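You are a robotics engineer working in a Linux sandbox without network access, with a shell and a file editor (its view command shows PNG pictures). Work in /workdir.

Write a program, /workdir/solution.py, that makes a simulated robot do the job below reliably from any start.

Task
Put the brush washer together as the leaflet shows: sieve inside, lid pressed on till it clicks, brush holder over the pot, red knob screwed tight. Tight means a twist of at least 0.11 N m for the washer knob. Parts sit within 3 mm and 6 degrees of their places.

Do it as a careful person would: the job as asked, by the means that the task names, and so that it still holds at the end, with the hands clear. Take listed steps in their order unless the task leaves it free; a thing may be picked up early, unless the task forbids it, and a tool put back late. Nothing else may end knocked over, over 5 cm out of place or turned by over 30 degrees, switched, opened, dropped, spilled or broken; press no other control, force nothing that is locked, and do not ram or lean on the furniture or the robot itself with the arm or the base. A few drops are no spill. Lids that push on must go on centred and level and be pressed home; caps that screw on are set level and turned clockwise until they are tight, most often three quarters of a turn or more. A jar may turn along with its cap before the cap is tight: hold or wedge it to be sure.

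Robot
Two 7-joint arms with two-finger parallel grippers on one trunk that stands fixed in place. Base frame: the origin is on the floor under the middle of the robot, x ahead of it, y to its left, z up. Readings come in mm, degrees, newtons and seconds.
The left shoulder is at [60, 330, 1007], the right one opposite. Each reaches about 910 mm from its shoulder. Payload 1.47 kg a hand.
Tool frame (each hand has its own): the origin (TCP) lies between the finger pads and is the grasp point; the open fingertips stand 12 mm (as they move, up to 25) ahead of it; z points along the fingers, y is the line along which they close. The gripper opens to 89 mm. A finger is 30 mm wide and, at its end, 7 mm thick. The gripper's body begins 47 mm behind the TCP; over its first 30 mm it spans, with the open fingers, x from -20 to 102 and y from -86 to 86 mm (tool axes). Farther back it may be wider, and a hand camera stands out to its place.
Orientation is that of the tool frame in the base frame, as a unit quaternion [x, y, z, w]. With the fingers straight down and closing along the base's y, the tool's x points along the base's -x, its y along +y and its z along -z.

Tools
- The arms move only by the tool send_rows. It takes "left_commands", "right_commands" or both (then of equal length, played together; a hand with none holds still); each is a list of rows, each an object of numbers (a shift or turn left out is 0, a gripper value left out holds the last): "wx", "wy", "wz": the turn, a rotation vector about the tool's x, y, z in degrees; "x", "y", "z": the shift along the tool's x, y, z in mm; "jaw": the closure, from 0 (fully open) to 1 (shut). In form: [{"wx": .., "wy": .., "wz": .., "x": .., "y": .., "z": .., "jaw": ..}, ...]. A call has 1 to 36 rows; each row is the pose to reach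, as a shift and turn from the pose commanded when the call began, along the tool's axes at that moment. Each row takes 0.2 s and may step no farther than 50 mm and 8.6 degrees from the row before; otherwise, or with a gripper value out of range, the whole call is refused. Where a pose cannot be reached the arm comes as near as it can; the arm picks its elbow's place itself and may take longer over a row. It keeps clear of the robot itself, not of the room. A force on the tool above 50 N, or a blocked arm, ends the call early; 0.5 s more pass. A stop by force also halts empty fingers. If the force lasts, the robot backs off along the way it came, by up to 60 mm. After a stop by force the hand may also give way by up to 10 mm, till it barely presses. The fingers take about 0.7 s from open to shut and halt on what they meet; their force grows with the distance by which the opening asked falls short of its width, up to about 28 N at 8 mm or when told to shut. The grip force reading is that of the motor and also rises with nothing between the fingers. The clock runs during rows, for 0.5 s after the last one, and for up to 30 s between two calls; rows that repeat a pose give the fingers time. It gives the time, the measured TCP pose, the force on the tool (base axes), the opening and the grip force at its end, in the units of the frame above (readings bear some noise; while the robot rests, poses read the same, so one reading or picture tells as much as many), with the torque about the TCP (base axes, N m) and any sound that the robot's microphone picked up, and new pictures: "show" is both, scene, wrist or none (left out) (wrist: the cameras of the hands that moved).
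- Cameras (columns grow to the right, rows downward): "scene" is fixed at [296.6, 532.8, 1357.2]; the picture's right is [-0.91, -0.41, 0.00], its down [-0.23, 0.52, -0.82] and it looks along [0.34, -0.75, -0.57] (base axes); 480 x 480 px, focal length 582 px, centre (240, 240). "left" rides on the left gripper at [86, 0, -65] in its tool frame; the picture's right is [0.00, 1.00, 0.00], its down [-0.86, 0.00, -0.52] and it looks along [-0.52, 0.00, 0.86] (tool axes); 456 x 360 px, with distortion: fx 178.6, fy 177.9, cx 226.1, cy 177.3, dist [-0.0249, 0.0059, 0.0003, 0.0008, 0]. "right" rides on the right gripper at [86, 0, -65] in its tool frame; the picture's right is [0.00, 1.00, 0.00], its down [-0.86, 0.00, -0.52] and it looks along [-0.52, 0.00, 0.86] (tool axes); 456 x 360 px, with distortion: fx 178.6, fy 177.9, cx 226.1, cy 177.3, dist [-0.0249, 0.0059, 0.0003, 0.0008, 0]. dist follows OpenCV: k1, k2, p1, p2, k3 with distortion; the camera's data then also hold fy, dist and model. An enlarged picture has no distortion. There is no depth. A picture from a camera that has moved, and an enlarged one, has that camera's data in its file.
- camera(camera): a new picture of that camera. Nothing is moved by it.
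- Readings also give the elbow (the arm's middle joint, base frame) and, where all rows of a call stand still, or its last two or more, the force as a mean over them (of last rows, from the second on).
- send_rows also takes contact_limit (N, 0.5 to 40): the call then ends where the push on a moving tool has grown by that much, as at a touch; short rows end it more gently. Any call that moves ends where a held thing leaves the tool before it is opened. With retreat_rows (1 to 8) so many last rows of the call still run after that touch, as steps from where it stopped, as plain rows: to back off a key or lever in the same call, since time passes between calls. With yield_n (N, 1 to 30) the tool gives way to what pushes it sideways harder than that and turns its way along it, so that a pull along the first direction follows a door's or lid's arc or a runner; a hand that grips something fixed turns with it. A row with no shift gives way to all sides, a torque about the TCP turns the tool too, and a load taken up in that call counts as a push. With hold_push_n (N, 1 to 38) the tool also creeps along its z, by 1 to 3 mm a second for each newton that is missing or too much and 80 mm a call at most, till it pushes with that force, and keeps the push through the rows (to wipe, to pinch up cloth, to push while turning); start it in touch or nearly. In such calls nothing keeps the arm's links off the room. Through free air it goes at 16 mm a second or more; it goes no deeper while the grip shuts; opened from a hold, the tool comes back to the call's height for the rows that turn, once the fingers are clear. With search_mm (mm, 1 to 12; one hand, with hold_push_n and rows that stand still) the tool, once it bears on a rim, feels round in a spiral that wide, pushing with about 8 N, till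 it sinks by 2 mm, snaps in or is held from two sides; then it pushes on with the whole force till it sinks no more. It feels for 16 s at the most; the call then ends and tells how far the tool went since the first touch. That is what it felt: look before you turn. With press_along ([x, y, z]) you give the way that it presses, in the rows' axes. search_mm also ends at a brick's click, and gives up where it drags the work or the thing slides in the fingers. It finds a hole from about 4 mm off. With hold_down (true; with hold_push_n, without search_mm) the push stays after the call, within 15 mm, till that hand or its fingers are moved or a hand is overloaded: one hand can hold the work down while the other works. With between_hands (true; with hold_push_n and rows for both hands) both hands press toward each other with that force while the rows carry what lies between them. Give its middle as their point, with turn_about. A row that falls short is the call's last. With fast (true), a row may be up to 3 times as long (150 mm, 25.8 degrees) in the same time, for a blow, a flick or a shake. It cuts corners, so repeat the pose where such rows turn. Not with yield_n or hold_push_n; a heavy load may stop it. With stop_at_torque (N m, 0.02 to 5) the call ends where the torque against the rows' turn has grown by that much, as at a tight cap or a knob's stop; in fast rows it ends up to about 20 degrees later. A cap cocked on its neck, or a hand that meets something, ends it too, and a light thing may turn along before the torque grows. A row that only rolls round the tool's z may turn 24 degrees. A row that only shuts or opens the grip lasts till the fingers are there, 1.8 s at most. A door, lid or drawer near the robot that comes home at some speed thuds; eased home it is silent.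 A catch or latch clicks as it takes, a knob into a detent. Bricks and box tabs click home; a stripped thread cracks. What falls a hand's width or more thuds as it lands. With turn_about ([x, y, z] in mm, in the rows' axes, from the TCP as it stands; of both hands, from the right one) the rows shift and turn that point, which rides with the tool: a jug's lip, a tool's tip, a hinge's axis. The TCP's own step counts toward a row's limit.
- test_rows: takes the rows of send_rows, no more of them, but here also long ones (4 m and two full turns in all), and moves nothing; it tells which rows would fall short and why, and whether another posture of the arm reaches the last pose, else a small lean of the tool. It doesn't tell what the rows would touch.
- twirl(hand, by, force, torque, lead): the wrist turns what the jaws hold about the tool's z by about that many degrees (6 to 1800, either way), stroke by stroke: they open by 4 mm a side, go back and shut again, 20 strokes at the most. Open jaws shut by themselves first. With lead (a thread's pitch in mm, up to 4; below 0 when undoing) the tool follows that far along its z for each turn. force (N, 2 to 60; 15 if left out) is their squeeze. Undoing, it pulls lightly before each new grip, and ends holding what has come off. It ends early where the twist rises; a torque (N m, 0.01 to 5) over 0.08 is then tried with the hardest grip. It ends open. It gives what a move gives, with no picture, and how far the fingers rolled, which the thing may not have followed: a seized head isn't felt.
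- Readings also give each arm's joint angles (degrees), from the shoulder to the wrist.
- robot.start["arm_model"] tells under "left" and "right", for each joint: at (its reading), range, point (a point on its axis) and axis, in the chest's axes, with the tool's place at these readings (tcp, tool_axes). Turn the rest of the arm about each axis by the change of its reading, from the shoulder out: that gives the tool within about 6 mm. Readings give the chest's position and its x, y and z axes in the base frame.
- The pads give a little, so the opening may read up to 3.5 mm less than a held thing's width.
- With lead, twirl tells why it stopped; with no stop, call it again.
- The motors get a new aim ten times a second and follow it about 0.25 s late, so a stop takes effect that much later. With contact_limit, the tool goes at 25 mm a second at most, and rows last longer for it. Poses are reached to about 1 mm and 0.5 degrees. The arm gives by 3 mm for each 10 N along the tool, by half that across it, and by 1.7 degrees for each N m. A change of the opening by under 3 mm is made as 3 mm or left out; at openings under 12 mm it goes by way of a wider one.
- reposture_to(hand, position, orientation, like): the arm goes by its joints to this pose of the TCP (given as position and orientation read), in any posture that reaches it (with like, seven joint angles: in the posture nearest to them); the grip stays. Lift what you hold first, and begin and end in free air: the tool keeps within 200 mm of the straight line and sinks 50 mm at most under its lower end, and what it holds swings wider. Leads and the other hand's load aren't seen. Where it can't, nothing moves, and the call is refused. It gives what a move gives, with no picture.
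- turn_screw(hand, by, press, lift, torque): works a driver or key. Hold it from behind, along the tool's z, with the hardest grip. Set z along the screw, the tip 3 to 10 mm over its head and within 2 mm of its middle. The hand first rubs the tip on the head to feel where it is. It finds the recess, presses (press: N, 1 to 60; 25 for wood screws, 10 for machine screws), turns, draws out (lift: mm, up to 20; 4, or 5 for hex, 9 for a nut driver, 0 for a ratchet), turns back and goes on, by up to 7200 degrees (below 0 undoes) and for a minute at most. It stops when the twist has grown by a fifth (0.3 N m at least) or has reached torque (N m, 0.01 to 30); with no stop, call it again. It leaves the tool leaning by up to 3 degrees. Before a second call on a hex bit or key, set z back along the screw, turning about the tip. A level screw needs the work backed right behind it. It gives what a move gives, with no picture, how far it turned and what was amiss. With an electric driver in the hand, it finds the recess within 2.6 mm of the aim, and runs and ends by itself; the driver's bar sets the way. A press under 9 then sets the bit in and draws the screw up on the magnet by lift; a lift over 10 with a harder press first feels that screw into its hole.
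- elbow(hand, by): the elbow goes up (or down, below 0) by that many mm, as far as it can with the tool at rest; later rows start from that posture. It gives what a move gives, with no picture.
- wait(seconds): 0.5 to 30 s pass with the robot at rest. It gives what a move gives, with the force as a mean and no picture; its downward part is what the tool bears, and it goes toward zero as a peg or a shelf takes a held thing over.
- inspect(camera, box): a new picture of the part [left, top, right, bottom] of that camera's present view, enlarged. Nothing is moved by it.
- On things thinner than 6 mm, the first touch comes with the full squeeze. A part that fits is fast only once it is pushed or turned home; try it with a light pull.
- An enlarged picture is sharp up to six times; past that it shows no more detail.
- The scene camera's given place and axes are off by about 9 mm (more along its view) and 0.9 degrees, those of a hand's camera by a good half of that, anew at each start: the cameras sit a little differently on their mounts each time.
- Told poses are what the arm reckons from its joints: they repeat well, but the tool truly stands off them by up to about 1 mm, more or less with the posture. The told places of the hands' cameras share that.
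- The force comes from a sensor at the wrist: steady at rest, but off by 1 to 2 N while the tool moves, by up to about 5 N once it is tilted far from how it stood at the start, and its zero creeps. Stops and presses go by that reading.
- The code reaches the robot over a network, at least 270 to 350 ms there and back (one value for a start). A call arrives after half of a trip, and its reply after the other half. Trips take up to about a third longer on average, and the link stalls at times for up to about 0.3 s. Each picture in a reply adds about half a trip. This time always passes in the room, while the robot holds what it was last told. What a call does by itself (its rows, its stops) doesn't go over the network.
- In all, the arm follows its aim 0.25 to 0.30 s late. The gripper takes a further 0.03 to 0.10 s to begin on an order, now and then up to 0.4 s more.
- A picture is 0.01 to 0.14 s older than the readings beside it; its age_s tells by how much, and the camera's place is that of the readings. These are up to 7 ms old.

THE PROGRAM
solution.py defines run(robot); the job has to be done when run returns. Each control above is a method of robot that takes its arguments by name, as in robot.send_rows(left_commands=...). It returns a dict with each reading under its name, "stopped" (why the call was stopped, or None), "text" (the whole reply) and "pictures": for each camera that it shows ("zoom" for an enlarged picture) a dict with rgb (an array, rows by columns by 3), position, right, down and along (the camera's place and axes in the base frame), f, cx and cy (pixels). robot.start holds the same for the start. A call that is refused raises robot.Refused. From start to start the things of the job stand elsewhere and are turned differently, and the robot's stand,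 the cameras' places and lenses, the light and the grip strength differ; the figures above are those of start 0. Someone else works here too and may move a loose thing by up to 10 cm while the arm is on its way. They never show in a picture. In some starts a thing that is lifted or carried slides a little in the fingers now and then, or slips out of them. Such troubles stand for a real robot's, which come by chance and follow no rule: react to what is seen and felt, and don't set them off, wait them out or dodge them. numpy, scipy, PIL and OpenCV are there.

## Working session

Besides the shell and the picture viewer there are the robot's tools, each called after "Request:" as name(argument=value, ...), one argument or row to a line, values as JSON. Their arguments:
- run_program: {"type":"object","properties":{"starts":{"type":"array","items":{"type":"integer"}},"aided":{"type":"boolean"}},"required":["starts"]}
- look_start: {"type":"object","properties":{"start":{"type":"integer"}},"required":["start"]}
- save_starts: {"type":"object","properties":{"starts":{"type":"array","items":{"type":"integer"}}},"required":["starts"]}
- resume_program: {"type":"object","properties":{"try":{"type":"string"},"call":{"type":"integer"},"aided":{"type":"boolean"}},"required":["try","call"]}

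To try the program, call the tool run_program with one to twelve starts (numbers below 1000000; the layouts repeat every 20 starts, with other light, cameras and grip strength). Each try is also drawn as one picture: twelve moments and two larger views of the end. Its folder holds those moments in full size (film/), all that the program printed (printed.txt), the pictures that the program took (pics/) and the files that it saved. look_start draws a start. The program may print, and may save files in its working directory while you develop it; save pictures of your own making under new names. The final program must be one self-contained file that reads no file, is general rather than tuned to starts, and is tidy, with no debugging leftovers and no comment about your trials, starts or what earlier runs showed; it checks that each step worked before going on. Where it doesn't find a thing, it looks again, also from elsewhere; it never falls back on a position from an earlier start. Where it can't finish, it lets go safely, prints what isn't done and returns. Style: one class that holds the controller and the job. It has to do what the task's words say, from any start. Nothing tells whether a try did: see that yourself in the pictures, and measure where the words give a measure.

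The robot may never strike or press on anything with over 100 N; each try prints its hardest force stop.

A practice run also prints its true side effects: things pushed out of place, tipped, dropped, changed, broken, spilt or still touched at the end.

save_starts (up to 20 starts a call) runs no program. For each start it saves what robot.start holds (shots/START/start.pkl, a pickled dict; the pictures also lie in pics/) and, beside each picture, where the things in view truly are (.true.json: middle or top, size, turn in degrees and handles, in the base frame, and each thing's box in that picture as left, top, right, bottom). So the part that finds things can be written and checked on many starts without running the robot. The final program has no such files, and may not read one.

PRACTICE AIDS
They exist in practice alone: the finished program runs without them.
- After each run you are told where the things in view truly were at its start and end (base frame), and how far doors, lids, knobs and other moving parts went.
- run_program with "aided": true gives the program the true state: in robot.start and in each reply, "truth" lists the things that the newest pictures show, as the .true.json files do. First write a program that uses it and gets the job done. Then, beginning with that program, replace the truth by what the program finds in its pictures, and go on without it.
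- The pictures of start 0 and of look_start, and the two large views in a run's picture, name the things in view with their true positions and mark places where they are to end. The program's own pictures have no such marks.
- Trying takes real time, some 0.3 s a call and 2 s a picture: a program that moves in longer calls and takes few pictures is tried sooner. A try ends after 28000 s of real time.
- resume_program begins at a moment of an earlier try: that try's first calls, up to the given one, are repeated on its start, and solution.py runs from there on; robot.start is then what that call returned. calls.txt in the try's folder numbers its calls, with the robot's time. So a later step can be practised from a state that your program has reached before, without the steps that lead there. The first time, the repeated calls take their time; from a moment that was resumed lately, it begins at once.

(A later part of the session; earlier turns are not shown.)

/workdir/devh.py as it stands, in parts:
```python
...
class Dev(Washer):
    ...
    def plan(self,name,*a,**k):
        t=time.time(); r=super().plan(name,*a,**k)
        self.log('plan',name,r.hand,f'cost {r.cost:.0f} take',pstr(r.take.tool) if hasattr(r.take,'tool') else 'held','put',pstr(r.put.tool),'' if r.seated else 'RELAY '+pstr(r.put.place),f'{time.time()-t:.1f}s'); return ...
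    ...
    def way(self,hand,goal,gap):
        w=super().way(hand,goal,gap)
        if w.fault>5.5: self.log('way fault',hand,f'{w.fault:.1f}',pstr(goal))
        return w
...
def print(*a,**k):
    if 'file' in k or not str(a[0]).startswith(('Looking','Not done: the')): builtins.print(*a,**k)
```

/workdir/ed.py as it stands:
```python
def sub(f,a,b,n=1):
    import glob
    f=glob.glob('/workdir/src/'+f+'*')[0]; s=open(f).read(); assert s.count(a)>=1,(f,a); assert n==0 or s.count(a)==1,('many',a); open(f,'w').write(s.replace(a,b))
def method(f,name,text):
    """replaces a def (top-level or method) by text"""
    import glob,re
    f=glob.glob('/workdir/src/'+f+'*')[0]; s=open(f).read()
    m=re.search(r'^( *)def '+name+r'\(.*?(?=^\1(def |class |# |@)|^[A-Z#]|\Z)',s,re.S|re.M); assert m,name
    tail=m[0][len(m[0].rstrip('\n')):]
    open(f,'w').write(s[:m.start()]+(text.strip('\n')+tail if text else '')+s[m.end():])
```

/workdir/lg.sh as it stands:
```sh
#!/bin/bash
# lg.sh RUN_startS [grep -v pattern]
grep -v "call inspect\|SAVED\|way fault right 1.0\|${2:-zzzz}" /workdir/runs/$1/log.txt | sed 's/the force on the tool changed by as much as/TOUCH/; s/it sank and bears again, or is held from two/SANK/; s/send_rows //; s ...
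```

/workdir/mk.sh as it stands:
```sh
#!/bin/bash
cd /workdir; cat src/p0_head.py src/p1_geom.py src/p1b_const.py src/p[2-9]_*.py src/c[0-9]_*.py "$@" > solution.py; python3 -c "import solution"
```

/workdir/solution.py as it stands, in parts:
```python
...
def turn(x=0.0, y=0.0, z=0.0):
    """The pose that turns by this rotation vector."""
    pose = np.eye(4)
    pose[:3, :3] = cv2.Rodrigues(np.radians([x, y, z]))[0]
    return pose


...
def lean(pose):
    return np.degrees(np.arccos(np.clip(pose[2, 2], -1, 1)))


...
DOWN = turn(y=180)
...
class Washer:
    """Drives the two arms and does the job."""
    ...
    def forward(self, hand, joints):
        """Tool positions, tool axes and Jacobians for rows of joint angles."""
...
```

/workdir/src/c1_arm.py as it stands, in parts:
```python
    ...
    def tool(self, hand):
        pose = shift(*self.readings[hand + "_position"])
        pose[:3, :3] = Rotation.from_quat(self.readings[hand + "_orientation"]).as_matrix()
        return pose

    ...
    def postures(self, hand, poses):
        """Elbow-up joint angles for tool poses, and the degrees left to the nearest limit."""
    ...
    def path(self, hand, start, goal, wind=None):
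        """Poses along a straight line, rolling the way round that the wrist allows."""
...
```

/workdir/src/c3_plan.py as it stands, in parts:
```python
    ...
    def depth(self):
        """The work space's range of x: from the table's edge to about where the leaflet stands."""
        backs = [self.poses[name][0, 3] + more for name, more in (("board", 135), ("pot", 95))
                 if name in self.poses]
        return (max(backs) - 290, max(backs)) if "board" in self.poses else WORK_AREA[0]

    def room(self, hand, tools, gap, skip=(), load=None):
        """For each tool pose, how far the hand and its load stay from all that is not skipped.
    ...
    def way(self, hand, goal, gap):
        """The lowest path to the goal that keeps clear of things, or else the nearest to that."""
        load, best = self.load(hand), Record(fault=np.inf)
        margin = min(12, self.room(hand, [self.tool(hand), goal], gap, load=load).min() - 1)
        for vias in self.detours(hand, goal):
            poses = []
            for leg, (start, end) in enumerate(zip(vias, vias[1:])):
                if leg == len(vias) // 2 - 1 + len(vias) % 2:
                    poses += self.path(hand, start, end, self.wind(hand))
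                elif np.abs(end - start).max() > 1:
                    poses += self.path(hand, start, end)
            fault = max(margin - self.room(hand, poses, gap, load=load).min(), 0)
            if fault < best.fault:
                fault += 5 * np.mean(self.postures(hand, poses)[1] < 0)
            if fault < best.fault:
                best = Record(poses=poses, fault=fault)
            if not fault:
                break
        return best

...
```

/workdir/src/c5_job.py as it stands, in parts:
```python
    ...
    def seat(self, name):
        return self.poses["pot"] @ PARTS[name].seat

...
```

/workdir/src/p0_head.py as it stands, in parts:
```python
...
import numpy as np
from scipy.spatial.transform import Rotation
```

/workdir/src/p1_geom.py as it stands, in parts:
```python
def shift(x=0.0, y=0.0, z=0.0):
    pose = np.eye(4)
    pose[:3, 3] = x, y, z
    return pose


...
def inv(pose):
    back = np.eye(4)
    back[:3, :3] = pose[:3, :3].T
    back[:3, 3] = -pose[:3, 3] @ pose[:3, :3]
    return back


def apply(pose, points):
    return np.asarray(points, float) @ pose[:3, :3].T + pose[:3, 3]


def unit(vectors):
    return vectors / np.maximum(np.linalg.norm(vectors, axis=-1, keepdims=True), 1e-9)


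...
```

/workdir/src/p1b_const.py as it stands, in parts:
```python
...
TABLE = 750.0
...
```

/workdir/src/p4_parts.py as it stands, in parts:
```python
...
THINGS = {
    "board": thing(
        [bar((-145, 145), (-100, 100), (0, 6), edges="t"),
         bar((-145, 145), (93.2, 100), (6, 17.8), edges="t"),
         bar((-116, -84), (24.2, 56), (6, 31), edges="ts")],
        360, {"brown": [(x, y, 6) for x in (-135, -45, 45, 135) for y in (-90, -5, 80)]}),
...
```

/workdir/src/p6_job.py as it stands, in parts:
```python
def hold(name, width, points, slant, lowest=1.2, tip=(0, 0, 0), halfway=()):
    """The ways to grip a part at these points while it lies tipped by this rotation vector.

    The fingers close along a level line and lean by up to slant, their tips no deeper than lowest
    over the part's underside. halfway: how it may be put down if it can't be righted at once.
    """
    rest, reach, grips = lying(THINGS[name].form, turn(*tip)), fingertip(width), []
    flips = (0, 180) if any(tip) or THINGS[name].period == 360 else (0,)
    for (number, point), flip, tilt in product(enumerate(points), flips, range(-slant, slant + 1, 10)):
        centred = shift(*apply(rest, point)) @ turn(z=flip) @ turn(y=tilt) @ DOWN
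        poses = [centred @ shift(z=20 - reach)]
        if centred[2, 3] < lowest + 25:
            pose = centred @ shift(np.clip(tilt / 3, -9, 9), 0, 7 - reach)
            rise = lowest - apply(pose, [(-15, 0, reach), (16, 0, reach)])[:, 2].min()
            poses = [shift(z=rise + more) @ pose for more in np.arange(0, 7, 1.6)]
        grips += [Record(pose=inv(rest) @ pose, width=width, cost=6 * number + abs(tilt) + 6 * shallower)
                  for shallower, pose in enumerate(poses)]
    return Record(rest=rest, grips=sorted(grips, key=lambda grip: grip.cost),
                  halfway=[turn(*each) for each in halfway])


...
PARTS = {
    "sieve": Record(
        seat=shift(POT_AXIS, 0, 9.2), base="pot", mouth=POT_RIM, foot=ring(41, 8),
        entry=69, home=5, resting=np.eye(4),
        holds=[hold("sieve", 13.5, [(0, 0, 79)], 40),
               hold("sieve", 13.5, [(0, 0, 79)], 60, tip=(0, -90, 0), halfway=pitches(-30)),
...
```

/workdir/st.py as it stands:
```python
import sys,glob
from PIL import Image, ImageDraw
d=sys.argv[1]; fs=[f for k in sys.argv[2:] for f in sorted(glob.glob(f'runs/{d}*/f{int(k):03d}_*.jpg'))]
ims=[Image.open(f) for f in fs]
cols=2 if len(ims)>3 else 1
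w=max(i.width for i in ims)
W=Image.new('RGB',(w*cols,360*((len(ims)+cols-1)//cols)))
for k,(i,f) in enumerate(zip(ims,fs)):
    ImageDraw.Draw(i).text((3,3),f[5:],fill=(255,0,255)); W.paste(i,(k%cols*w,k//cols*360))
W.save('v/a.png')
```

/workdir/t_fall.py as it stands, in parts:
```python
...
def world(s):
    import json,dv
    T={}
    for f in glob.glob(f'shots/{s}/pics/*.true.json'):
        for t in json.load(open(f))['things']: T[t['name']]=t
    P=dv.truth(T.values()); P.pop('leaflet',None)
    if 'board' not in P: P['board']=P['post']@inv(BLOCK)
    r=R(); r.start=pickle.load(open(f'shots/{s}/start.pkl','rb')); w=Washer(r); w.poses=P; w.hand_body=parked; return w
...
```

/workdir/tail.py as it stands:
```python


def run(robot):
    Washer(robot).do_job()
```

```bash
cd /workdir; python3 sm.py 031
```

```text
031_start121
   [22 t34] held 0.74 [0.6, -0.3, 4.1, 0.2, 0.4, -0.0]
   [79 t135] call send_rows right the held thing left the tool at 461.5,9.3,991.8 y58.9 l179.9 gap 0.0 h 104.7
   [79 t135] SETBACK the post has slipped
   [91 t149] recognise post f18 s0.75 l108.6/0 ERR -154.44  130.2   -45.69
   [96 t180] recognise post NONE 5s
   [100 t191] recognise post NONE 7s
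   [104 t203] recognise post NONE 5s
   [108 t213] recognise post NONE 8s
   [108 t213] SETBACK the post is not to be found
   [118 t232] recognise post f23 s0.46 l83.9/98 ERR -70.06 -72.21   9.31
   [123 t262] recognise post NONE 7s
   [127 t273] recognise post NONE 10s
   [131 t284] recognise post NONE 4s
   [135 t294] recognise post NONE 6s
   [135 t294] SETBACK the post is not to be found
   [144 t309] recognise post f28 s0.49 l90.1/98 ERR -287.96  120.88   -8.99
   [149 t341] recognise post NONE 6s
   [153 t352] recognise post NONE 7s
   [157 t363] recognise post NONE 6s
   [161 t375] recognise post NONE 11s
   [161 t375] SETBACK the post is not to be found
   [170 t393] recognise post f33 s0.68 l107.4/98 ERR -286.69  132.16   10.19
   ...
   [347 t963] recognise post NONE 10s
   [347 t963] SETBACK the post is not to be found
   [348 t974] END ['sieve', 'lid'] False
031_start122
   [111 t203] held 0.92 [-0.6, 0.0, 3.7, 0.0, -4.4, -0.0]
   [137 t255] call send_rows left {'heard': 'thud'} at 450.8,-169.8,976.2 y-178.2 l179.6 gap 40.3 h 37.6
   [137 t255] DROP knob 2 452.3,-169.6,947.6 y1.7 l0.2
   [139 t258] SETBACK the knob has slipped
   [152 t273] recognise knob f32 s0.76 l0.1/180 ERR -3.21  3.87 -0.4 
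   [157 t294] plan knob left cost 169 take 547.1,-131.6,779.0 y-38.8 l121.6 put 457.2,49.6,786.9 y-30.0 l150.0 RELAY 444.8,56.8,775.8
   [163 t325] plan knob left cost 165 take 545.9,-131.5,783.3 y-39.4 l120.0 put 461.4,47.2,786.9 y-30.0 l150.0 RELAY 444.8,56.8,775.8
   [168 t347] SETBACK the fingers missed the knob
   [183 t380] plan knob left cost 175 take 545.7,-130.8,778.4 y-44.3 l120.0 put 457.5,48.7,786.9 y-30.0 l150.0 RELAY 445.1,55.9,775.8
   [188 t408] plan knob left cost 171 take 545.7,-130.5,778.2 y-43.5 l119.7 put 456.1,49.5,786.9 y-30.0 l150.0 RELAY 445.1,55.9,775.8
   [195 t437] DROP knob 11 461.4,24.8,795.0 y133.2 l105.2
   [197 t439] SETBACK the knob has slipped
   [204 t449] SETBACK the left arm fell short
   [207 t455] SETBACK the left arm fell short
   [210 t458] SETBACK the left arm fell short
   [213 t462] SETBACK the left arm fell short
   [216 t468] SETBACK the left arm fell short
   [219 t472] SETBACK the left arm fell short
   [221 t474] SETBACK the left arm fell short
   [223 t479] SETBACK the left arm fell short
   [223 t479] END ['sieve', 'lid', 'post', 'holder'] False
031_start123
   [64 t125] SNAP lid False h 6.3 [-0.35 -0.42 6.34 -0.15 0.37 -0.06]
   [70 t130] held 0.81 [-0.8, 0.1, 0.2, -0.2, -3.1, -0.0]
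   [97 t182] SETBACK the post has slipped
   [125 t245] SETBACK the post has slipped
   [152 t301] call send_rows right the held thing left the tool at 497.9,-22.1,1002.6 y43.2 l179.3 gap 0.0 h 115.8
   [152 t301] SETBACK the post has slipped
   [164 t315] recognise post f26 s0.43 l89.9/0 ERR -144.05  124.85  -82.99
   [169 t351] recognise post NONE 6s
   [173 t361] recognise post NONE 10s
   [177 t374] recognise post NONE 5s
   [181 t384] recognise post NONE 10s
   [181 t384] SETBACK the post is not to be found
   [191 t404] recognise post NONE 18s
   [197 t442] recognise post NONE 7s
   [201 t453] recognise post NONE 7s
   [205 t464] recognise post NONE 8s
   [205 t464] SETBACK the post is not to be found
   [214 t481] recognise post NONE 15s
   [219 t512] recognise post NONE 8s
   [223 t525] recognise post NONE 5s
   [227 t535] recognise post NONE 8s
   [227 t535] SETBACK the post is not to be found
   ...
   [359 t960] recognise post NONE 10s
   [359 t960] SETBACK the post is not to be found
   [360 t971] END ['sieve', 'lid'] False
031_start124
   [28 t48] call send_rows right the held thing left the tool at 590.3,-241.6,934.7 y138.7 l179.9 gap 0.0 h 91.6
   [28 t48] SETBACK the sieve has slipped
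   [61 t103] held 0.77 [-0.3, 0.1, 5.6, -0.2, -0.5, 0.0]
   [69 t126] SNAP lid False h 1.0 [ 1.02 -0.08 0.99 0.17 -0.18 0.26]
   [75 t131] held 0.72 [-0.3, -1.4, -3.1, 3.7, -1.0, 0.1]
   [152 t281] call send_rows right {'heard': 'thud'} at 599.9,-256.7,977.7 y-84.4 l178.7 gap 40.1 h 38.5
   [152 t281] DROP knob 14 600.2,-256.6,948.5 y95.4 l0.7
   [154 t284] SETBACK the knob has slipped
   [183 t349] call send_rows right {'heard': 'thud, thud'} at 568.9,-230.1,984.3 y125.3 l178.0 gap 40.1 h 39.9
   [183 t349] DROP knob 9 568.6,-229.7,949.9 y-55.2 l0.3
   [185 t352] SETBACK the knob has slipped
   [203 t389] SETBACK no way to move the knob
   [219 t443] SETBACK no way to move the knob
   [235 t492] SETBACK no way to move the knob
   [252 t542] SETBACK no way to move the knob
   [268 t592] SETBACK no way to move the knob
   [284 t642] SETBACK no way to move the knob
   [301 t689] SETBACK no way to move the knob
   [317 t743] recognise knob f62 s0.70 l59.4/90 ERR -4.56 -0.78  1.39
   [317 t743] SETBACK no way to move the knob
   [318 t752] END ['sieve', 'lid', 'post', 'holder'] False
```

```bash
cd /workdir && W=170 ./lg.sh 031_start123 | awk -F'[][ ]' '$2>=84 && $2<=153' | grep -v "survey\|measure\|reposture" | cut -c1-150; echo; for r in 023_start3 023_start13 023_start8 024_start104 025_start101 028_start116 031_start124 020_start8 019_start6; do grep -A6 -m1 "left the tool" runs/$r/log.txt | grep -E "left the tool|recognise" | head -2| sed 's/  */ /g; s/F \[[^]]*\]//; s/call send_rows//; s/the held thing left the tool; the commanded//' | cut -c1-140; done
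```

```text
[84 t159] pin pot f15 score 0.98 n431 486.6,-267.0,750.1 y-80.5 l0.1 moved [ 0.1 -0.7 0.1 -0.1 0. 0.2] ERR [-0.39 -0.88 0.15] yaw 0.5 tilt 0
[84 t159] pin lid f16 score 0.84 n480 484.0,-250.8,817.4 y114.5 l0.4 moved [ 0. 0.4 -0.1 -0.4 0. 0. ] ERR [-0.03 -0.68 -0.1 ] yaw 0.0 tilt 0
[84 t159] ASSEMBLY lid True [ 0.41 -0.1 0.37]
[84 t159] plan post right cost 2 take 506.7,136.0,884.9 y1.1 l179.7 put 495.6,-320.3,886.2 y-80.5 l180.0 0.1s
[88 t165] pin post f18 score 0.92 n277 507.1,137.2,755.9 y-86.0 l0.4 moved [ 0.3 -0.2 0.2 -0.2 -0.4 0.3] ERR [ 0.59 0.54 -0.14] yaw 1.0 tilt 0
[88 t165] plan post right cost 1 take 506.3,137.7,884.1 y4.0 l179.6 put 495.6,-320.3,886.2 y-80.5 l180.0 0.0s
[95 t179] call right TOUCH F [0.2, 0.0, 0.4] at 506.9,138.5,930.5 y4.1 l179.4 gap 5.5 h 43.9
[97 t182] SETBACK the post has slipped joints [36.9, 38.5, 16.6, 59.4, -10.8, 83.1, 47.3] [-4.4, -32.0, -15.9, 129.7, -8.5, 81.5, -137.0]
[111 t211] plan post right cost 7 take 508.2,137.1,884.1 y97.1 l179.4 put 493.6,-318.7,886.2 y-80.3 l180.0 0.0s
[116 t223] pin post f21 score 0.87 n277 507.2,138.7,755.6 y-84.5 l0.4 moved [ 0.4 0.5 -0.1 0.3 -0.3 -0. ] ERR [-0.22 0.28 -0.36] yaw 1.5 tilt 0
[116 t223] plan post right cost 4 take 506.6,138.0,884.0 y95.5 l179.6 put 493.6,-318.7,886.2 y-80.3 l180.0 0.0s
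[123 t242] call right TOUCH F [-0.4, -0.2, 0.9] at 506.7,138.4,930.7 y95.6 l179.5 gap 5.5 h 45.3
[125 t245] SETBACK the post has slipped joints [33.5, 38.8, 22.4, 59.9, -14.0, 83.2, -42.6] [-4.9, -32.7, -16.0, 130.6, -8.1, 80.9, -137.1]
[138 t269] plan post right cost 7 take 509.0,137.2,884.6 y97.8 l178.1 put 494.4,-319.0,886.2 y-80.8 l180.0 0.0s
[144 t281] pin post f24 score 0.85 n272 507.9,138.2,755.7 y-81.9 l0.5 moved [ 0.4 0.6 -0. 0.3 -0.3 -0.1] ERR [-0.55 0.67 -0.34] yaw 2.1 tilt 0
[144 t281] plan post right cost 4 take 507.2,137.4,884.0 y98.1 l179.5 put 494.4,-319.0,886.2 y-80.8 l180.0 0.0s
[151 t297] held f25 score 0.95 n226 moved [-0.2 -0.1 1.2 0.1 1.2 -0.9] ERR [ 0.17 -1.24 -1.37] yaw -0.1 tilt 0
[152 t301] call right the held thing left the tool; the commanded {'heard': 'thud'} F [-0.1, -0.1, -0.1] at 497.9,-22.1,1002.6 y43.2 l179.3 gap 0.0 h 
[152 t301] SETBACK the post has slipped joints [39.4, 10.9, -4.9, 97.8, 1.4, 70.6, -9.1] [-2.3, -32.4, -17.8, 129.7, -9.2, 81.9, -136.3]

[95 t176]  right  {'heard': 'thud'}  at 513.3,-3.5,1001.1 y-20.4 l179.4 gap 0.0 h 114.8
[85 t171]  left   at 544.4,-116.4,959.4 y-55.9 l173.5 gap 0.0 h 71.3
[84 t159]  left   at 464.3,-184.9,950.2 y-179.2 l179.8 gap 0.0 h 63.8
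[93 t171] recognise post f18 score 0.72 rank 0.55 409.7,-116.7,753.5 y-160.5 l87.7 ERR [-0.87 1.24 0.86] yaw 7.5 tilt 90 8s
[81 t166]  right   at 591.0,-240.8,919.3 y138.5 l179.3 gap 0.0 h 75.9
[260 t660]  right  {'heard': 'thud'}  at 412.3,-108.5,936.1 y-27.1 l179.9 gap 0.0 h 10.8
[273 t679] recognise holder f54 score 0.94 rank 0.80 407.2,-92.3,766.5 y-47.4 l174.1 ERR [-0.45 0.32 -0.14] yaw -0.4 tilt 174 12s
[113 t208]  right   at 412.3,61.6,874.2 y86.4 l179.7 gap 0.0 h -50.2
[126 t225] recognise holder f25 score 0.91 rank 0.77 408.5,71.4,755.6 y100.5 l3.1 ERR [-1.25 -1.47 -0.76] yaw -0.5 tilt 0 12s
[28 t48]  right   at 590.3,-241.6,934.7 y138.7 l179.9 gap 0.0 h 91.6
[22 t40]  right   at 575.5,-8.9,927.6 y156.9 l170.1 gap 0.0 h 84.0
[22 t40] SETBACK the right arm was stopped: stopped in row 5 (right hand):  pose is now the measured one joints [47.6, 25.2, -15.7, 92.7, -2
[21 t36]  right   at 649.3,-265.5,947.6 y133.6 l179.7 gap 0.0 h 103.9
[21 t36] SETBACK the right arm was stopped: stopped in row 8 (right hand):  pose is now the measured one joints [48.7, 38.3, -59.1, 85.7, 33
```

View /workdir/runs/031_start123/film.png

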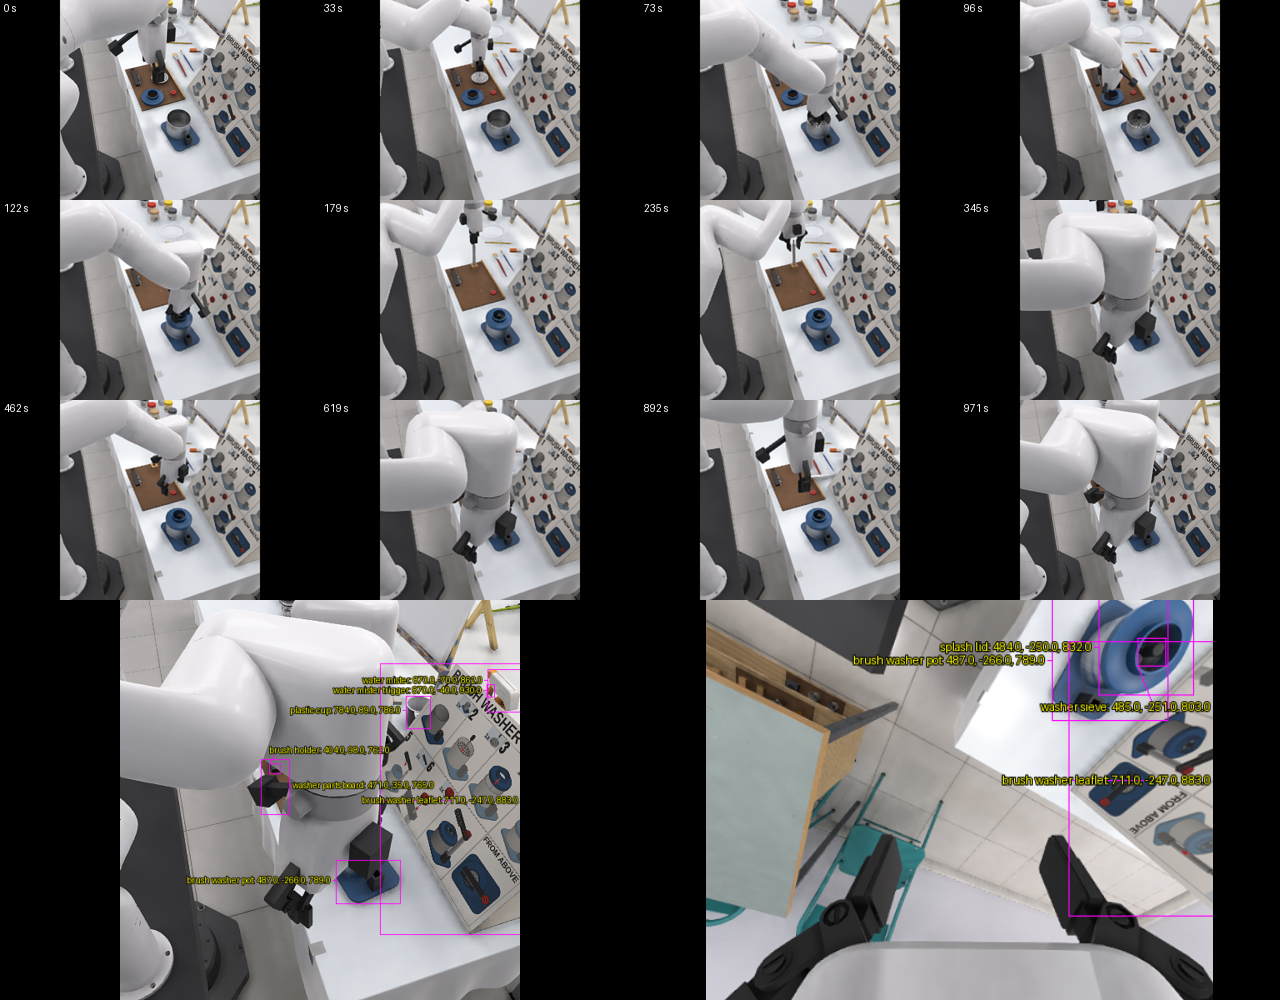

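```bash
cd /workdir && W=230 ./lg.sh 031_start122 | awk -F'[][ ]' '$2>=157 && $2<=208' | grep -v "survey" | cut -c1-210; W=200 ./lg.sh 031_start124 | awk -F'[][ ]' '$2>=195 && $2<=204' | grep -v "survey"; python3 st.py 031_start122 36 37 42 43
```

```text
[157 t294] measure knob f33 score 0.00 n0 453.2,-167.7,916.0 y91.6 l0.0 moved [0. 0. 0. 0. 0. 0.] ERR [-100.82 -29.72 166. ] yaw -0.0 tilt 180
[157 t294] recognise knob f34 score 0.84 rank 0.82 555.3,-138.6,762.6 y-9.5 l178.3 ERR [ 1.11 -0.48 -1.37] yaw 0.0 tilt 180 2s
[157 t294] plan knob left cost 169 take 547.1,-131.6,779.0 y-38.8 l121.6 put 457.2,49.6,786.9 y-30.0 l150.0 RELAY 444.8,56.8,775.8 y-30.0 l90.0 15.6s
[161 t323] call reposture_to left F [0.6, 1.1, 0.4] at 542.1,-65.7,1003.0 y-39.3 l121.7 gap 36.1
[163 t325] measure knob f35 score 0.78 n233 554.5,-138.3,765.5 y-9.4 l179.3 moved [-0.8 0.3 1.1 -0.1 -1.9 0.1] ERR [ 0.51 -0.23 1.49] yaw -0.0 tilt 180
[163 t325] pin knob f36 score 0.76 n227 554.6,-138.6,764.2 y-9.4 l180.0 moved [ 0.1 -0.4 0.2 -0. -0. -0. ] ERR [ 0.56 -0.62 0.15] yaw -0.0 tilt 180
[163 t325] plan knob left cost 165 take 545.9,-131.5,783.3 y-39.4 l120.0 put 461.4,47.2,786.9 y-30.0 l150.0 RELAY 444.8,56.8,775.8 y-30.0 l90.0 11.8s
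[168 t347] SETBACK the fingers missed the knob joints [-19.4, -30.6, -4.6, 129.7, -2.5, 80.9, -143.2] [47.0, 50.5, -1.0, 115.1, 7.5, -45.6, -0.9]
[177 t357] recognise knob f37 score 0.86 rank 0.84 552.9,-138.4,763.7 y-179.9 l179.8 ERR [-0.08 -0.39 -0.25] yaw -0.0 tilt 180 6s
[178 t372] call reposture_to left F [0.2, 0.5, -0.3] at 500.2,129.0,1081.5 y-175.0 l179.8 gap 88.9
[183 t380] measure knob f38 score 0.00 n0 452.8,-169.0,916.0 y91.7 l0.0 moved [0. 0. 0. 0. 0. 0.] ERR [-100.19 -30.98 166. ] yaw 0.0 tilt 180
[183 t380] recognise knob f39 score 0.84 rank 0.82 553.7,-138.7,763.8 y165.6 l180.0 ERR [ 0.73 -0.68 -0.23] yaw -0.0 tilt 180 2s
[183 t380] plan knob left cost 175 take 545.7,-130.8,778.4 y-44.3 l120.0 put 457.5,48.7,786.9 y-30.0 l150.0 RELAY 445.1,55.9,775.8 y-30.0 l90.0 14.2s
[188 t408] measure knob f40 score 0.80 n212 553.6,-138.4,765.5 y165.6 l179.4 moved [-0.1 0.2 1.5 -0.5 0.1 0. ] ERR [ 0.63 -0.5 1.5 ] yaw -0.0 tilt 180
[188 t408] pin knob f41 score 0.71 n211 553.7,-138.8,764.1 y165.6 l180.0 moved [ 0.1 -0.3 0.1 -0. 0. -0. ] ERR [ 0.74 -0.81 0.14] yaw -0.0 tilt 180
[188 t408] plan knob left cost 171 take 545.7,-130.5,778.2 y-43.5 l119.7 put 456.1,49.5,786.9 y-30.0 l150.0 RELAY 445.1,55.9,775.8 y-30.0 l90.0 17.3s
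[194 t432] held f42 score 0.77 n128 moved [-1. 0.1 0.6 0. 0. 0. ] ERR [ 0.26 -0.75 -0.39] yaw -0.0 tilt 180
[195 t437] DROP knob 11 461.4,24.8,795.0 y133.2 l105.2
[196 t438] call wait right F [1.4, -0.6, -0.4] at 349.0,-469.6,1059.2 y120.0 l179.8 gap 88.9 h -115.0
[197 t439] SETBACK the knob has slipped joints [-13.6, -31.2, -9.2, 130.0, -4.8, 81.1, -140.7] [25.9, 78.6, 48.6, 29.7, 139.9, -94.2, -164.5]
[204 t449] SETBACK the left arm fell short joints [-13.6, -31.2, -9.3, 130.0, -4.8, 81.1, -140.7] [7.3, 65.0, 69.2, 60.0, 130.2, -94.2, -176.1]
[207 t455] SETBACK the left arm fell short joints [-13.6, -31.2, -9.2, 130.0, -4.8, 81.1, -140.7] [6.0, 61.9, 70.8, 61.4, 131.6, -95.3, -174.9]
[197 t364] recognise knob f39 score 0.82 rank 0.81 556.2,-187.6,762.8 y-176.8 l90.3 ERR [-0.76 -1.01 -0.29] yaw 0.0 tilt 90 6s
[203 t389] measure knob f40 score 0.00 n0 529.7,-280.8,916.0 y-145.0 l0.0 moved [0. 0. 0. 0. 0. 0.] ERR [-20.27 -93.75 160. ] yaw 0.0 tilt 90
[203 t389] recognise knob f41 score 0.67 rank 0.64 557.2,-187.1,762.5 y1.9 l89.8 ERR [ 0.24 -0.41 -0.44] yaw 0.0 tilt 90 4s
[203 t389] SETBACK no way to move the knob joints [22.6, 10.0, -3.6, 121.7, 0.9, 48.2, 48.3] [-21.0, -30.7, -3.5, 130.0, -1.6, 80.6, -144.2]
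```

View /workdir/v/a.png

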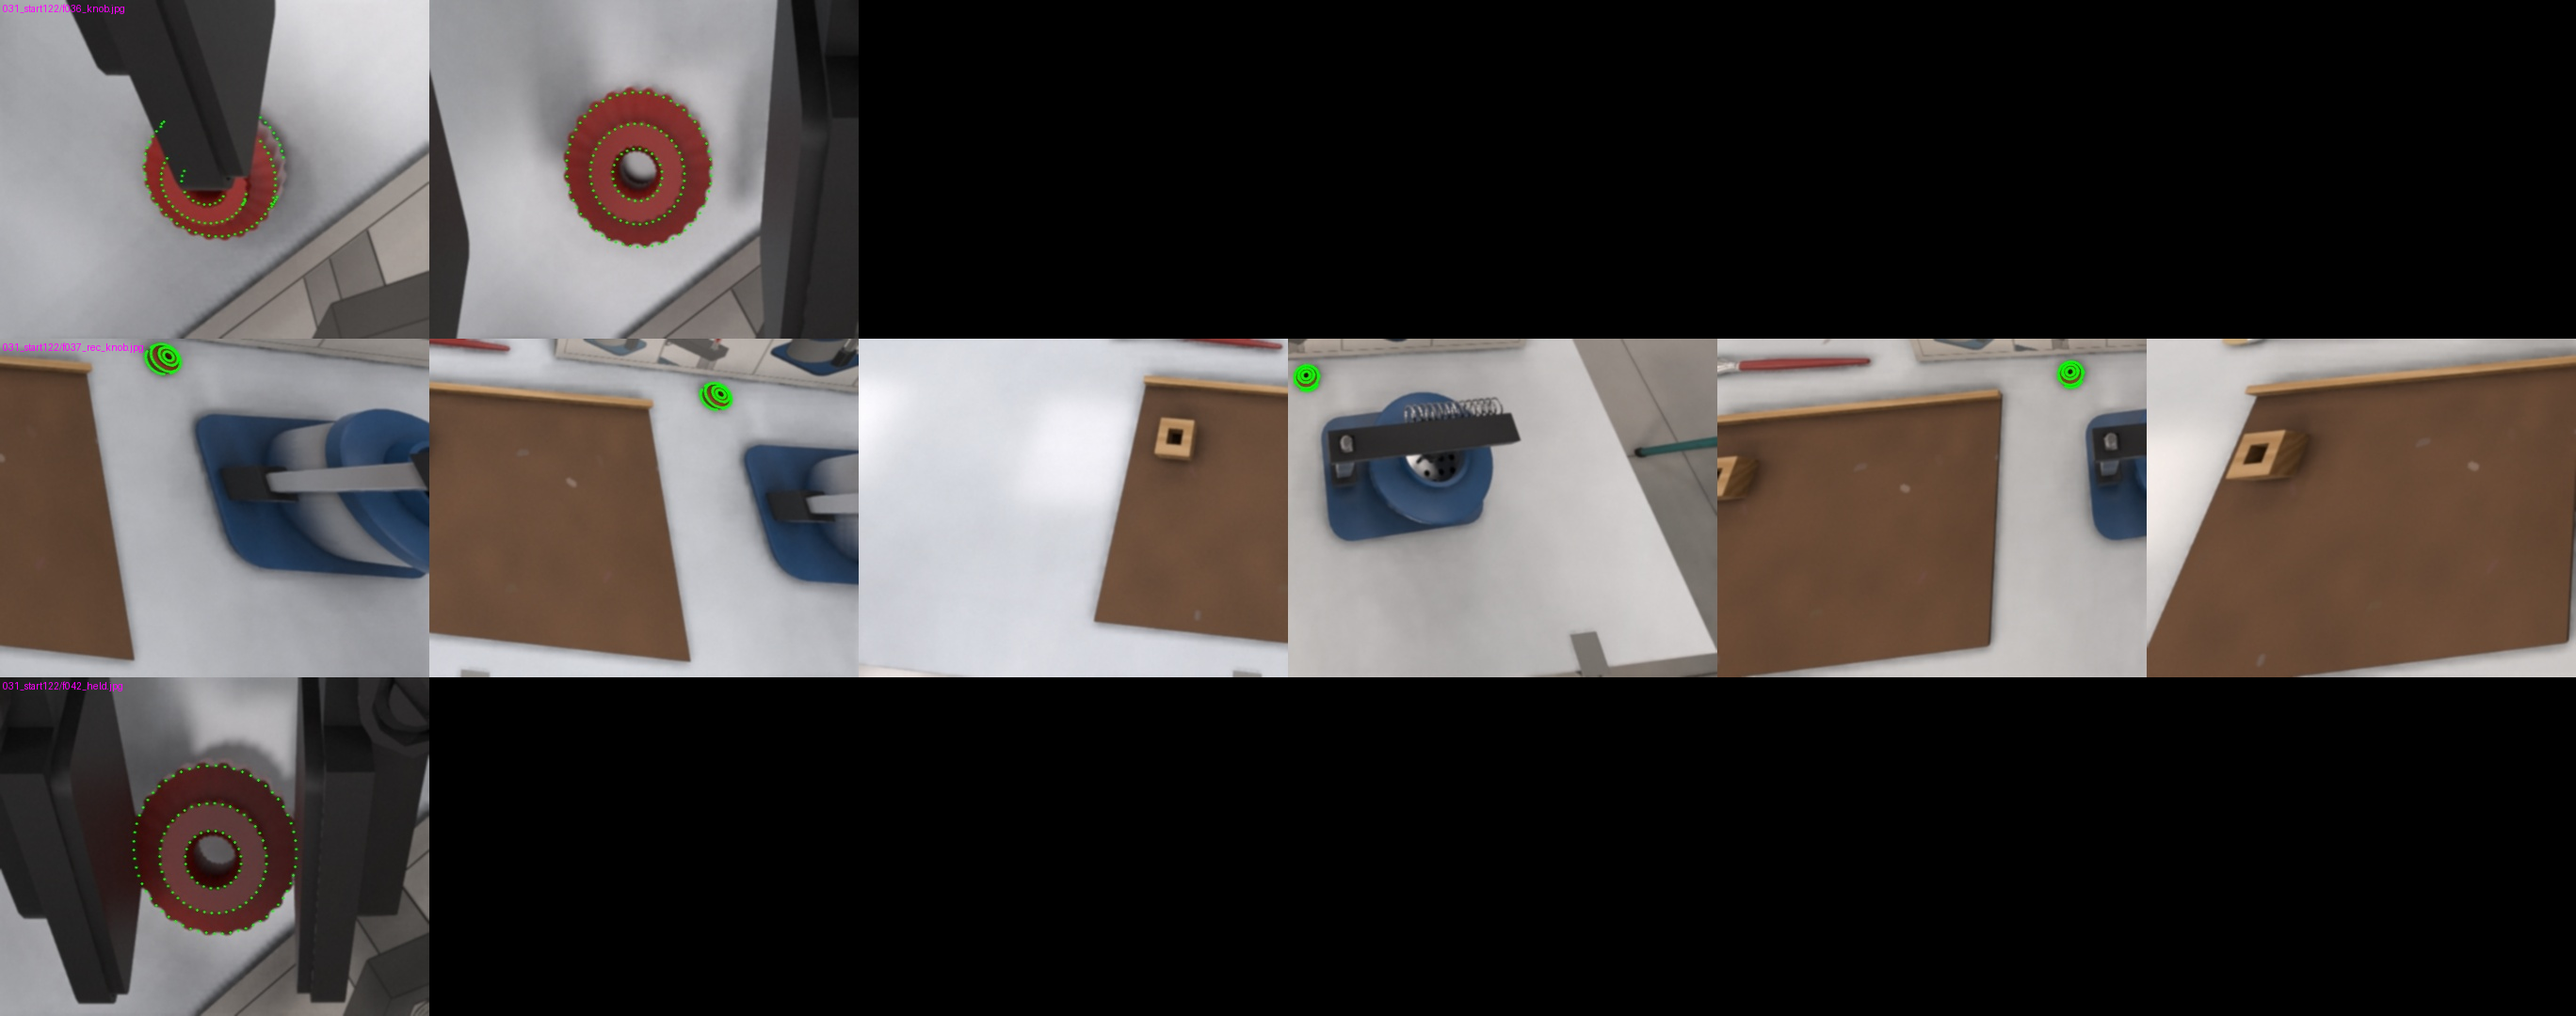

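```bash
cd /workdir && python3 - <<'E'
from ed import *
sub('p6','''            poses = [shift(z=rise + more) @ pose for more in np.arange(0, 7, 1.6)]
''','''            shallowest = 7 if THINGS[name].period else 7 - abs(tilt) / 12
            poses = [shift(z=rise + more) @ pose for more in np.arange(0, shallowest, 1.6)]
''')
method('c3','detours','''
    def low_road(self, hand, goal, margin):
        """A path on which the load can't fall far: along the table's middle, just over what is there."""
        load, start = self.held, self.tool(hand)
        vias = np.array([start, *self.path(hand, start, goal, self.wind(hand))])
        for via in vias[1:-1]:
            x, _, z = apply(via @ load.pose, THINGS[load.name].form.cloud).T
            inland = min(np.linalg.norm((via - end)[:2, 3]) for end in (start, goal))
            via[0, 3] += np.clip(np.mean(self.depth()) - x.mean(), -inland, inland)
            via[2, 3] += TABLE + 20 - z.min()
            while via[2, 3] < goal[2, 3] + 120 and self.room(hand, [via], load.gap, load=load)[0] < margin + 1:
                via[2, 3] += 8
        vias[1:-1, 2, 3] = maximum_filter1d(vias[:, 2, 3], 3)[1:-1]
        return [pose for leg in zip(vias, vias[1:]) for pose in self.path(hand, *leg)]

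    def detours(self, hand, goal, margin):
        """Paths by which the hand may go to the goal, the lowest first."""
        start, wind = self.tool(hand), self.wind(hand)
        if self.load(hand) and np.linalg.norm((goal - start)[:2, 3]) > 120:
            yield self.low_road(hand, goal, margin)
        yield self.path(hand, start, goal, wind)
        shoulder = apply(self.chest, self.start["arm_model"][hand]["point"][0])
        for rise, back in sorted(product(range(0, 200, 25), (0, 60, 130)), key=sum):
            level = max(start[2, 3], goal[2, 3]) + rise
            up, over = (shift(*back * unit(shoulder[:2] - end[:2, 3]), level - end[2, 3]) @ end
                        for end in (start, goal))
            yield self.path(hand, start, up) + self.path(hand, up, over, wind) + self.path(hand, over, goal)
''')
sub('c3','''        for vias in self.detours(hand, goal):
            poses = []
            for leg, (start, end) in enumerate(zip(vias, vias[1:])):
                if leg == len(vias) // 2 - 1 + len(vias) % 2:
                    poses += self.path(hand, start, end, self.wind(hand))
                elif np.abs(end - start).max() > 1:
                    poses += self.path(hand, start, end)
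''','''        for poses in self.detours(hand, goal, margin):
''')
sub('p0','from scipy.spatial','from scipy.ndimage import maximum_filter1d\nfrom scipy.spatial')
E
./mk.sh tail.py
cat > t_road.py <<'E'
import sys,time
from t_fall import *
from scipy.spatial.transform import Rotation as Ro
for s in map(int,sys.argv[1:]):
    w=world(s)
    for name in PARTS:
        w.held=None; q=w.plan(name); h=q.hand
        w.held=Record(name=name,hand=h,pose=inv(q.take.tool)@q.take.place,width=q.width,gap=q.width,setbacks=0); del w.poses[name]
        T=shift(z=45 if name=='post' else 20)@q.take.tool
        w.readings[h+'_position']=T[:3,3]; w.readings[h+'_orientation']=Ro.from_matrix(T[:3,:3]).as_quat(); w.readings[h+'_joint angles']=w.postures(h,T)[0][0]
        G=shift(z=PARTS[name].entry+25)@q.put.tool; t=time.time(); way=w.way(h,G,q.width)
        C=[apply(p@w.held.pose,THINGS[name].form.cloud) for p in way.poses]
        print(s,name,h[0],f'fault {way.fault:.1f} {time.time()-t:.1f}s z',' '.join(f'{c[:,2].min()-750:.0f}' for c in C),*(['| x',' '.join(f'{c[:,0].mean()-w.poses["board"][0,3]:.0f}' for c in C[::2])] if name=='post' else []))
        w.poses[name]=w.seat(name); w.fitted.append(name)
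E
python3 t_road.py 1 3 8 17
```

```text
1 sieve r fault 0.0 0.3s z 36 52 52 52 52 52 52 52 52 52 52 72 92 92 92 92 92 92 103 103
1 lid r fault 0.0 0.3s z 26 20 20 20 20 20 20 56 92 92 92 92 100 108 108 108 108 108 108 103
1 post r fault 0.0 0.2s z 51 44 44 20 20 20 20 20 20 20 20 20 20 20 20 20 20 56 92 92 92 92 92 73 | x 22 -5 -10 -10 -10 -10 -10 -10 -10 -1 36 73
1 holder r fault 0.0 0.1s z 26 26 23 20 20 20 20 20 40 60 76 92 116 144 171 199 199 199
1 knob r fault 0.0 0.2s z 34 44 44 44 32 20 20 20 20 28 57 87 116 144 172 186 199 199 199
3 sieve r fault 0.0 0.4s z 28 36 52 52 52 52 52 52 52 52 52 52 52 52 52 52 52 52 52 72 92 92 92 92 92 92 92 92 92 103 103
3 lid r fault 0.0 0.4s z 26 20 20 20 20 20 20 20 20 20 20 20 52 84 92 92 92 92 92 108 108 108 108 108 108 108 108 108 103
3 post r fault 0.0 0.2s z 51 44 20 20 20 20 20 20 20 20 20 20 20 20 56 92 108 116 116 116 116 116 95 73 | x 14 -10 -10 -10 -10 -10 -10 -10 -10 -10 -10 14
3 holder r fault 0.0 0.3s z 26 20 20 20 20 20 20 36 36 36 36 36 44 60 92 108 116 116 116 152 188 199 199
3 knob r fault 0.0 0.4s z 26 20 52 84 116 144 172 172 180 180 180 180 199 199
8 sieve r fault 0.0 0.1s z 31 36 44 52 52 52 52 72 92 92 103 103
8 lid r fault 0.0 0.1s z 26 26 59 92 92 108 108 103
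8 post l fault 0.0 0.1s z 53 55 57 59 61 63 65 67 69 71 73 | x 39 18 -3 -24 -45 -66
8 holder l fault 0.0 0.2s z 24 24 22 21 21 28 28 28 20 49 78 107 123 151 179 198 199
8 knob r fault 0.0 0.2s z 26 26 20 20 20 52 84 116 144 172 180 199 199 199
17 sieve r fault 0.0 0.1s z 39 53 52 52 52 68 84 92 92 102 103
17 lid r fault 0.0 0.2s z 28 60 60 92 92 108 108 108 103
17 post l fault 0.0 0.1s z 51 51 36 20 20 20 20 20 28 51 73 73 | x 24 -4 -10 -10 -10 -10
17 holder r fault 0.0 0.2s z 26 26 23 20 20 20 20 48 76 105 135 164 176 188 188 199 199
17 knob r fault 0.0 0.1s z 61 95 130 164 199 199 199 199 199 199 199 199 199 199 199 199 199 199 199
```

```bash
cd /workdir && cat >> t_road.py <<'E'
E
python3 - <<'E'
import re
s=open('/workdir/t_road.py').read()
s=s.replace("        print(s,name","""        m=min(12, w.room(h,[w.tool(h),G],q.width,load=w.held).min()-1); L=w.low_road(h,G,m); R=w.room(h,L,q.width,load=w.held); S=w.postures(h,L)[1]
        if R.min()<m or S.min()<0: print(s,name,'LOW FAULT margin',round(m,1),'room',R.min().round(1),'at',R.argmin(),'of',len(L),'spare',S.min().round(),S.argmin(),'span',np.linalg.norm((G-T)[:2,3]).round())
        if 0: print(s,name""")
open('/workdir/t_road2.py','w').write(s)
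E
python3 t_road2.py $(seq 0 19)
```

```text
0 post LOW FAULT margin 12 room 3.7 at 14 of 16 spare 42.0 0 span 364.0
4 post LOW FAULT margin 12 room 8.9 at 15 of 17 spare 28.0 14 span 421.0
5 holder LOW FAULT margin 7.3 room 4.0 at 0 of 18 spare 23.0 0 span 426.0
7 holder LOW FAULT margin 12 room 11.5 at 0 of 15 spare 43.0 9 span 349.0
8 post LOW FAULT margin 12 room 11.7 at 14 of 16 spare 19.0 13 span 436.0
11 post LOW FAULT margin 12 room 11.7 at 15 of 17 spare 19.0 14 span 420.0
15 knob LOW FAULT margin 6.9 room 4.0 at 0 of 22 spare 30.0 0 span 481.0
19 post LOW FAULT margin 12 room 11.7 at 14 of 16 spare 35.0 15 span 409.0
19 holder LOW FAULT margin 12 room 7.0 at 0 of 18 spare 33.0 0 span 462.0
```

```bash
cd /workdir && python3 - <<'E'
from ed import *
sub('c3','vias = np.array([start, *self.path(hand, start, goal, self.wind(hand))])','vias = np.array([start, start, *self.path(hand, start, goal, self.wind(hand)), goal])')
sub('c3','load=load)[0] < margin + 1:','load=load)[0] < margin + 2:')
E
./mk.sh tail.py; python3 t_road2.py $(seq 0 19); python3 t_road.py 0 8 | cut -c1-150
cat > t_str.py <<'E'
import pickle
from solution import *
from scipy.spatial.transform import Rotation as Ro
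np.set_printoptions(precision=0,suppress=True,linewidth=170)
class R: pass
import solution,__main__
st=pickle.load(open('runs/031_start122/state_before_knob.pkl','rb')); w=Washer.__new__(Washer); w.__dict__.update(st); h='left'
for J in ([25.9, 78.6, 48.6, 29.7, 139.9, -94.2, -164.5],[7.3, 65.0, 69.2, 60.0, 130.2, -94.2, -176.1]):
    J=np.array(J); p,a,_=w.forward(h,J[None]); T=np.eye(4); T[:3,:3]=a[0]; T[:3,3]=p[0]; print('tool',p[0],lean(T))
    for G in [shift(z=r)@T for r in (0,80,160,200)]+[shift(*T[:2,3],z)@turn(z=y)@DOWN for z in (1000,1080) for y in (0,90)]:
        W,sp=w.postures(h,G); pl,ax,_=w.forward(h,np.linspace(J,W[0],15)); sw=np.tile(np.eye(4),(15,1,1)); sw[:,:3,:3]=ax; sw[:,:3,3]=pl
        print(G[:3,3],W[0],sp,w.room(h,sw,89).round(),pl[:,2].min().round())
print(w.start['arm_model']['left']['range'])
E
python3 t_str.py
```

```text
0 sieve r fault 0.0 0.1s z 44 48 52 52 52 52 72 92 92 92 103 103
0 lid r fault 0.0 0.1s z 26 20 56 92 108 108 108 108 103
0 post r fault 0.0 0.1s z 52 52 52 40 28 28 28 28 28 20 47 73 100 100 100 100 100 73 | x 32 -1 -10 -10 -10 -10 -10 29 69
0 holder r fault 0.0 0.2s z 26 23 20 20 20 28 36 36 36 36 44 52 60 88 116 148 180 196 199 199
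0 knob r fault 0.0 0.2s z 36 36 64 92 112 132 156 180 188 193 199 199
8 sieve r fault 0.0 0.1s z 28 32 36 44 52 52 52 52 72 92 92 92 98 103 103
8 lid r fault 0.0 0.1s z 26 23 20 56 92 92 108 108 108 103
8 post l fault 0.0 0.1s z 52 52 52 36 20 20 20 20 20 20 20 49 79 108 108 108 108 73 | x 50 -0 -10 -10 -10 -10 -10 -16 -66
8 holder l fault 0.0 0.2s z 28 27 27 24 21 29 28 28 28 28 57 86 115 131 155 179 187 199 199
8 knob r fault 0.0 0.2s z 26 23 20 28 28 28 57 87 116 144 172 180 188 194 199 199
tool [471.  21. 809.] 164.94307244455518
[471.  21. 809.] [ 35.  30.   0. 101.   5.  63.  -0.] [66.] [ 12.  -2. -11. -20. -29. -33. -33. -30. -23. -15.  -8.  -3.   4.  10.  12.] 799.0
[471.  21. 889.] [35. 24. -0. 97.  5. 74.  1.] [62.] [ 12.  -2. -11. -21. -29. -30. -28. -21. -11. -12. -20. -25. -22.   0.  26.] 803.0
[471.  21. 969.] [35. 21. -0. 88.  5. 86.  2.] [53.] [ 12.  -3. -11. -23. -29. -29. -23. -12.  -3. -22. -27. -33. -39. -17.  29.] 807.0
[ 471.   21. 1009.] [35. 20. -0. 82.  5. 92.  2.] [47.] [ 12.  -3. -12. -24. -30. -28. -21.  -8.  -3. -28. -38. -39. -39. -23.  30.] 808.0
[ 471.   21. 1000.] [  37.    8.   -0.  102.    0.   70. -143.] [12.] [ 12.   2.  -8. -18. -19. -14.  -3. -17. -39. -38. -37. -40. -39. -19.  30.] 809.0
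[ 471.   21. 1000.] [ 37.   7.  -0. 102.   0.  70. -53.] [67.] [ 12.   1.  -6. -16. -19. -16. -14. -22. -24. -36. -40. -40. -39. -18.  11.] 809.0
[ 471.   21. 1080.] [  37.    7.   -0.   90.    0.   83. -143.] [12.] [ 12.   1. -11. -20. -20. -13.  -1. -16. -40. -40. -40. -40. -40. -25.  19.] 809.0
[ 471.   21. 1080.] [ 37.   7.  -0.  90.   0.  83. -53.] [55.] [ 12.  -1.  -9. -19. -20. -15.  -3.  -1. -26. -38. -40. -40. -40. -28.   4.] 809.0
tool [464.  55. 901.] 168.41498808695584
[464.  55. 901.] [ 33.  16.  -0. 106.   4.  69. -27.] [71.] [ 30.  23.   7.  -4. -10. -12. -11.  -5.  -5. -14. -20.  -0.   9.  28.  30.] 884.0
[464.  55. 981.] [ 33.  12.  -0.  98.   3.  81. -26.] [63.] [ 30.  22.   6.  -5. -10. -11.  -6.  -5. -17. -28. -39. -40. -13.   1.  30.] 887.0
[ 464.   55. 1061.] [ 33.  12.  -0.  85.   3.  94. -25.] [50.] [ 30.  21.   3.  -8. -12. -11.  -3.   9. -17. -29. -40. -32. -27. -15.  30.] 889.0
[ 464.   55. 1101.] [ 32.  13.  -0.  77.   3. 101. -25.] [42.] [ 30.  20.   1. -10. -14. -12.  -2.   7. -16. -37. -40. -39. -33. -11.  30.] 890.0
[ 464.   55. 1000.] [  34.    3.   -0.  109.    0.   69. -146.] [9.] [ 30.  23.   9.   0.  -2.  -1. -15. -15. -16. -29. -40. -37. -23.   6.  30.] 892.0
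[ 464.   55. 1000.] [ 34.   3.  -0. 109.   0.  69. -56.] [72.] [ 30.  24.   9.   0.  -2.  -1.  -7. -21. -34. -40. -40. -34. -15.   4.  30.] 892.0
[ 464.   55. 1080.] [  34.    2.   -0.   96.    0.   82. -146.] [9.] [ 30.  22.   6.  -2.  -3.   3. -17. -36. -40. -40. -40. -40. -40.  -6.  30.] 894.0
[ 464.   55. 1080.] [ 34.   2.  -0.  96.   0.  82. -56.] [61.] [ 30.  22.   7.  -2.  -4.  -0.  -3.  -7. -29. -40. -40. -40. -29.  -8.  30.] 894.0
[[-175.0, 175.0], [-116.0, 118.0], [-175.0, 175.0], [-3.0, 181.0], [-175.0, 175.0], [-95.0, 178.0], [-175.0, 175.0]]
```

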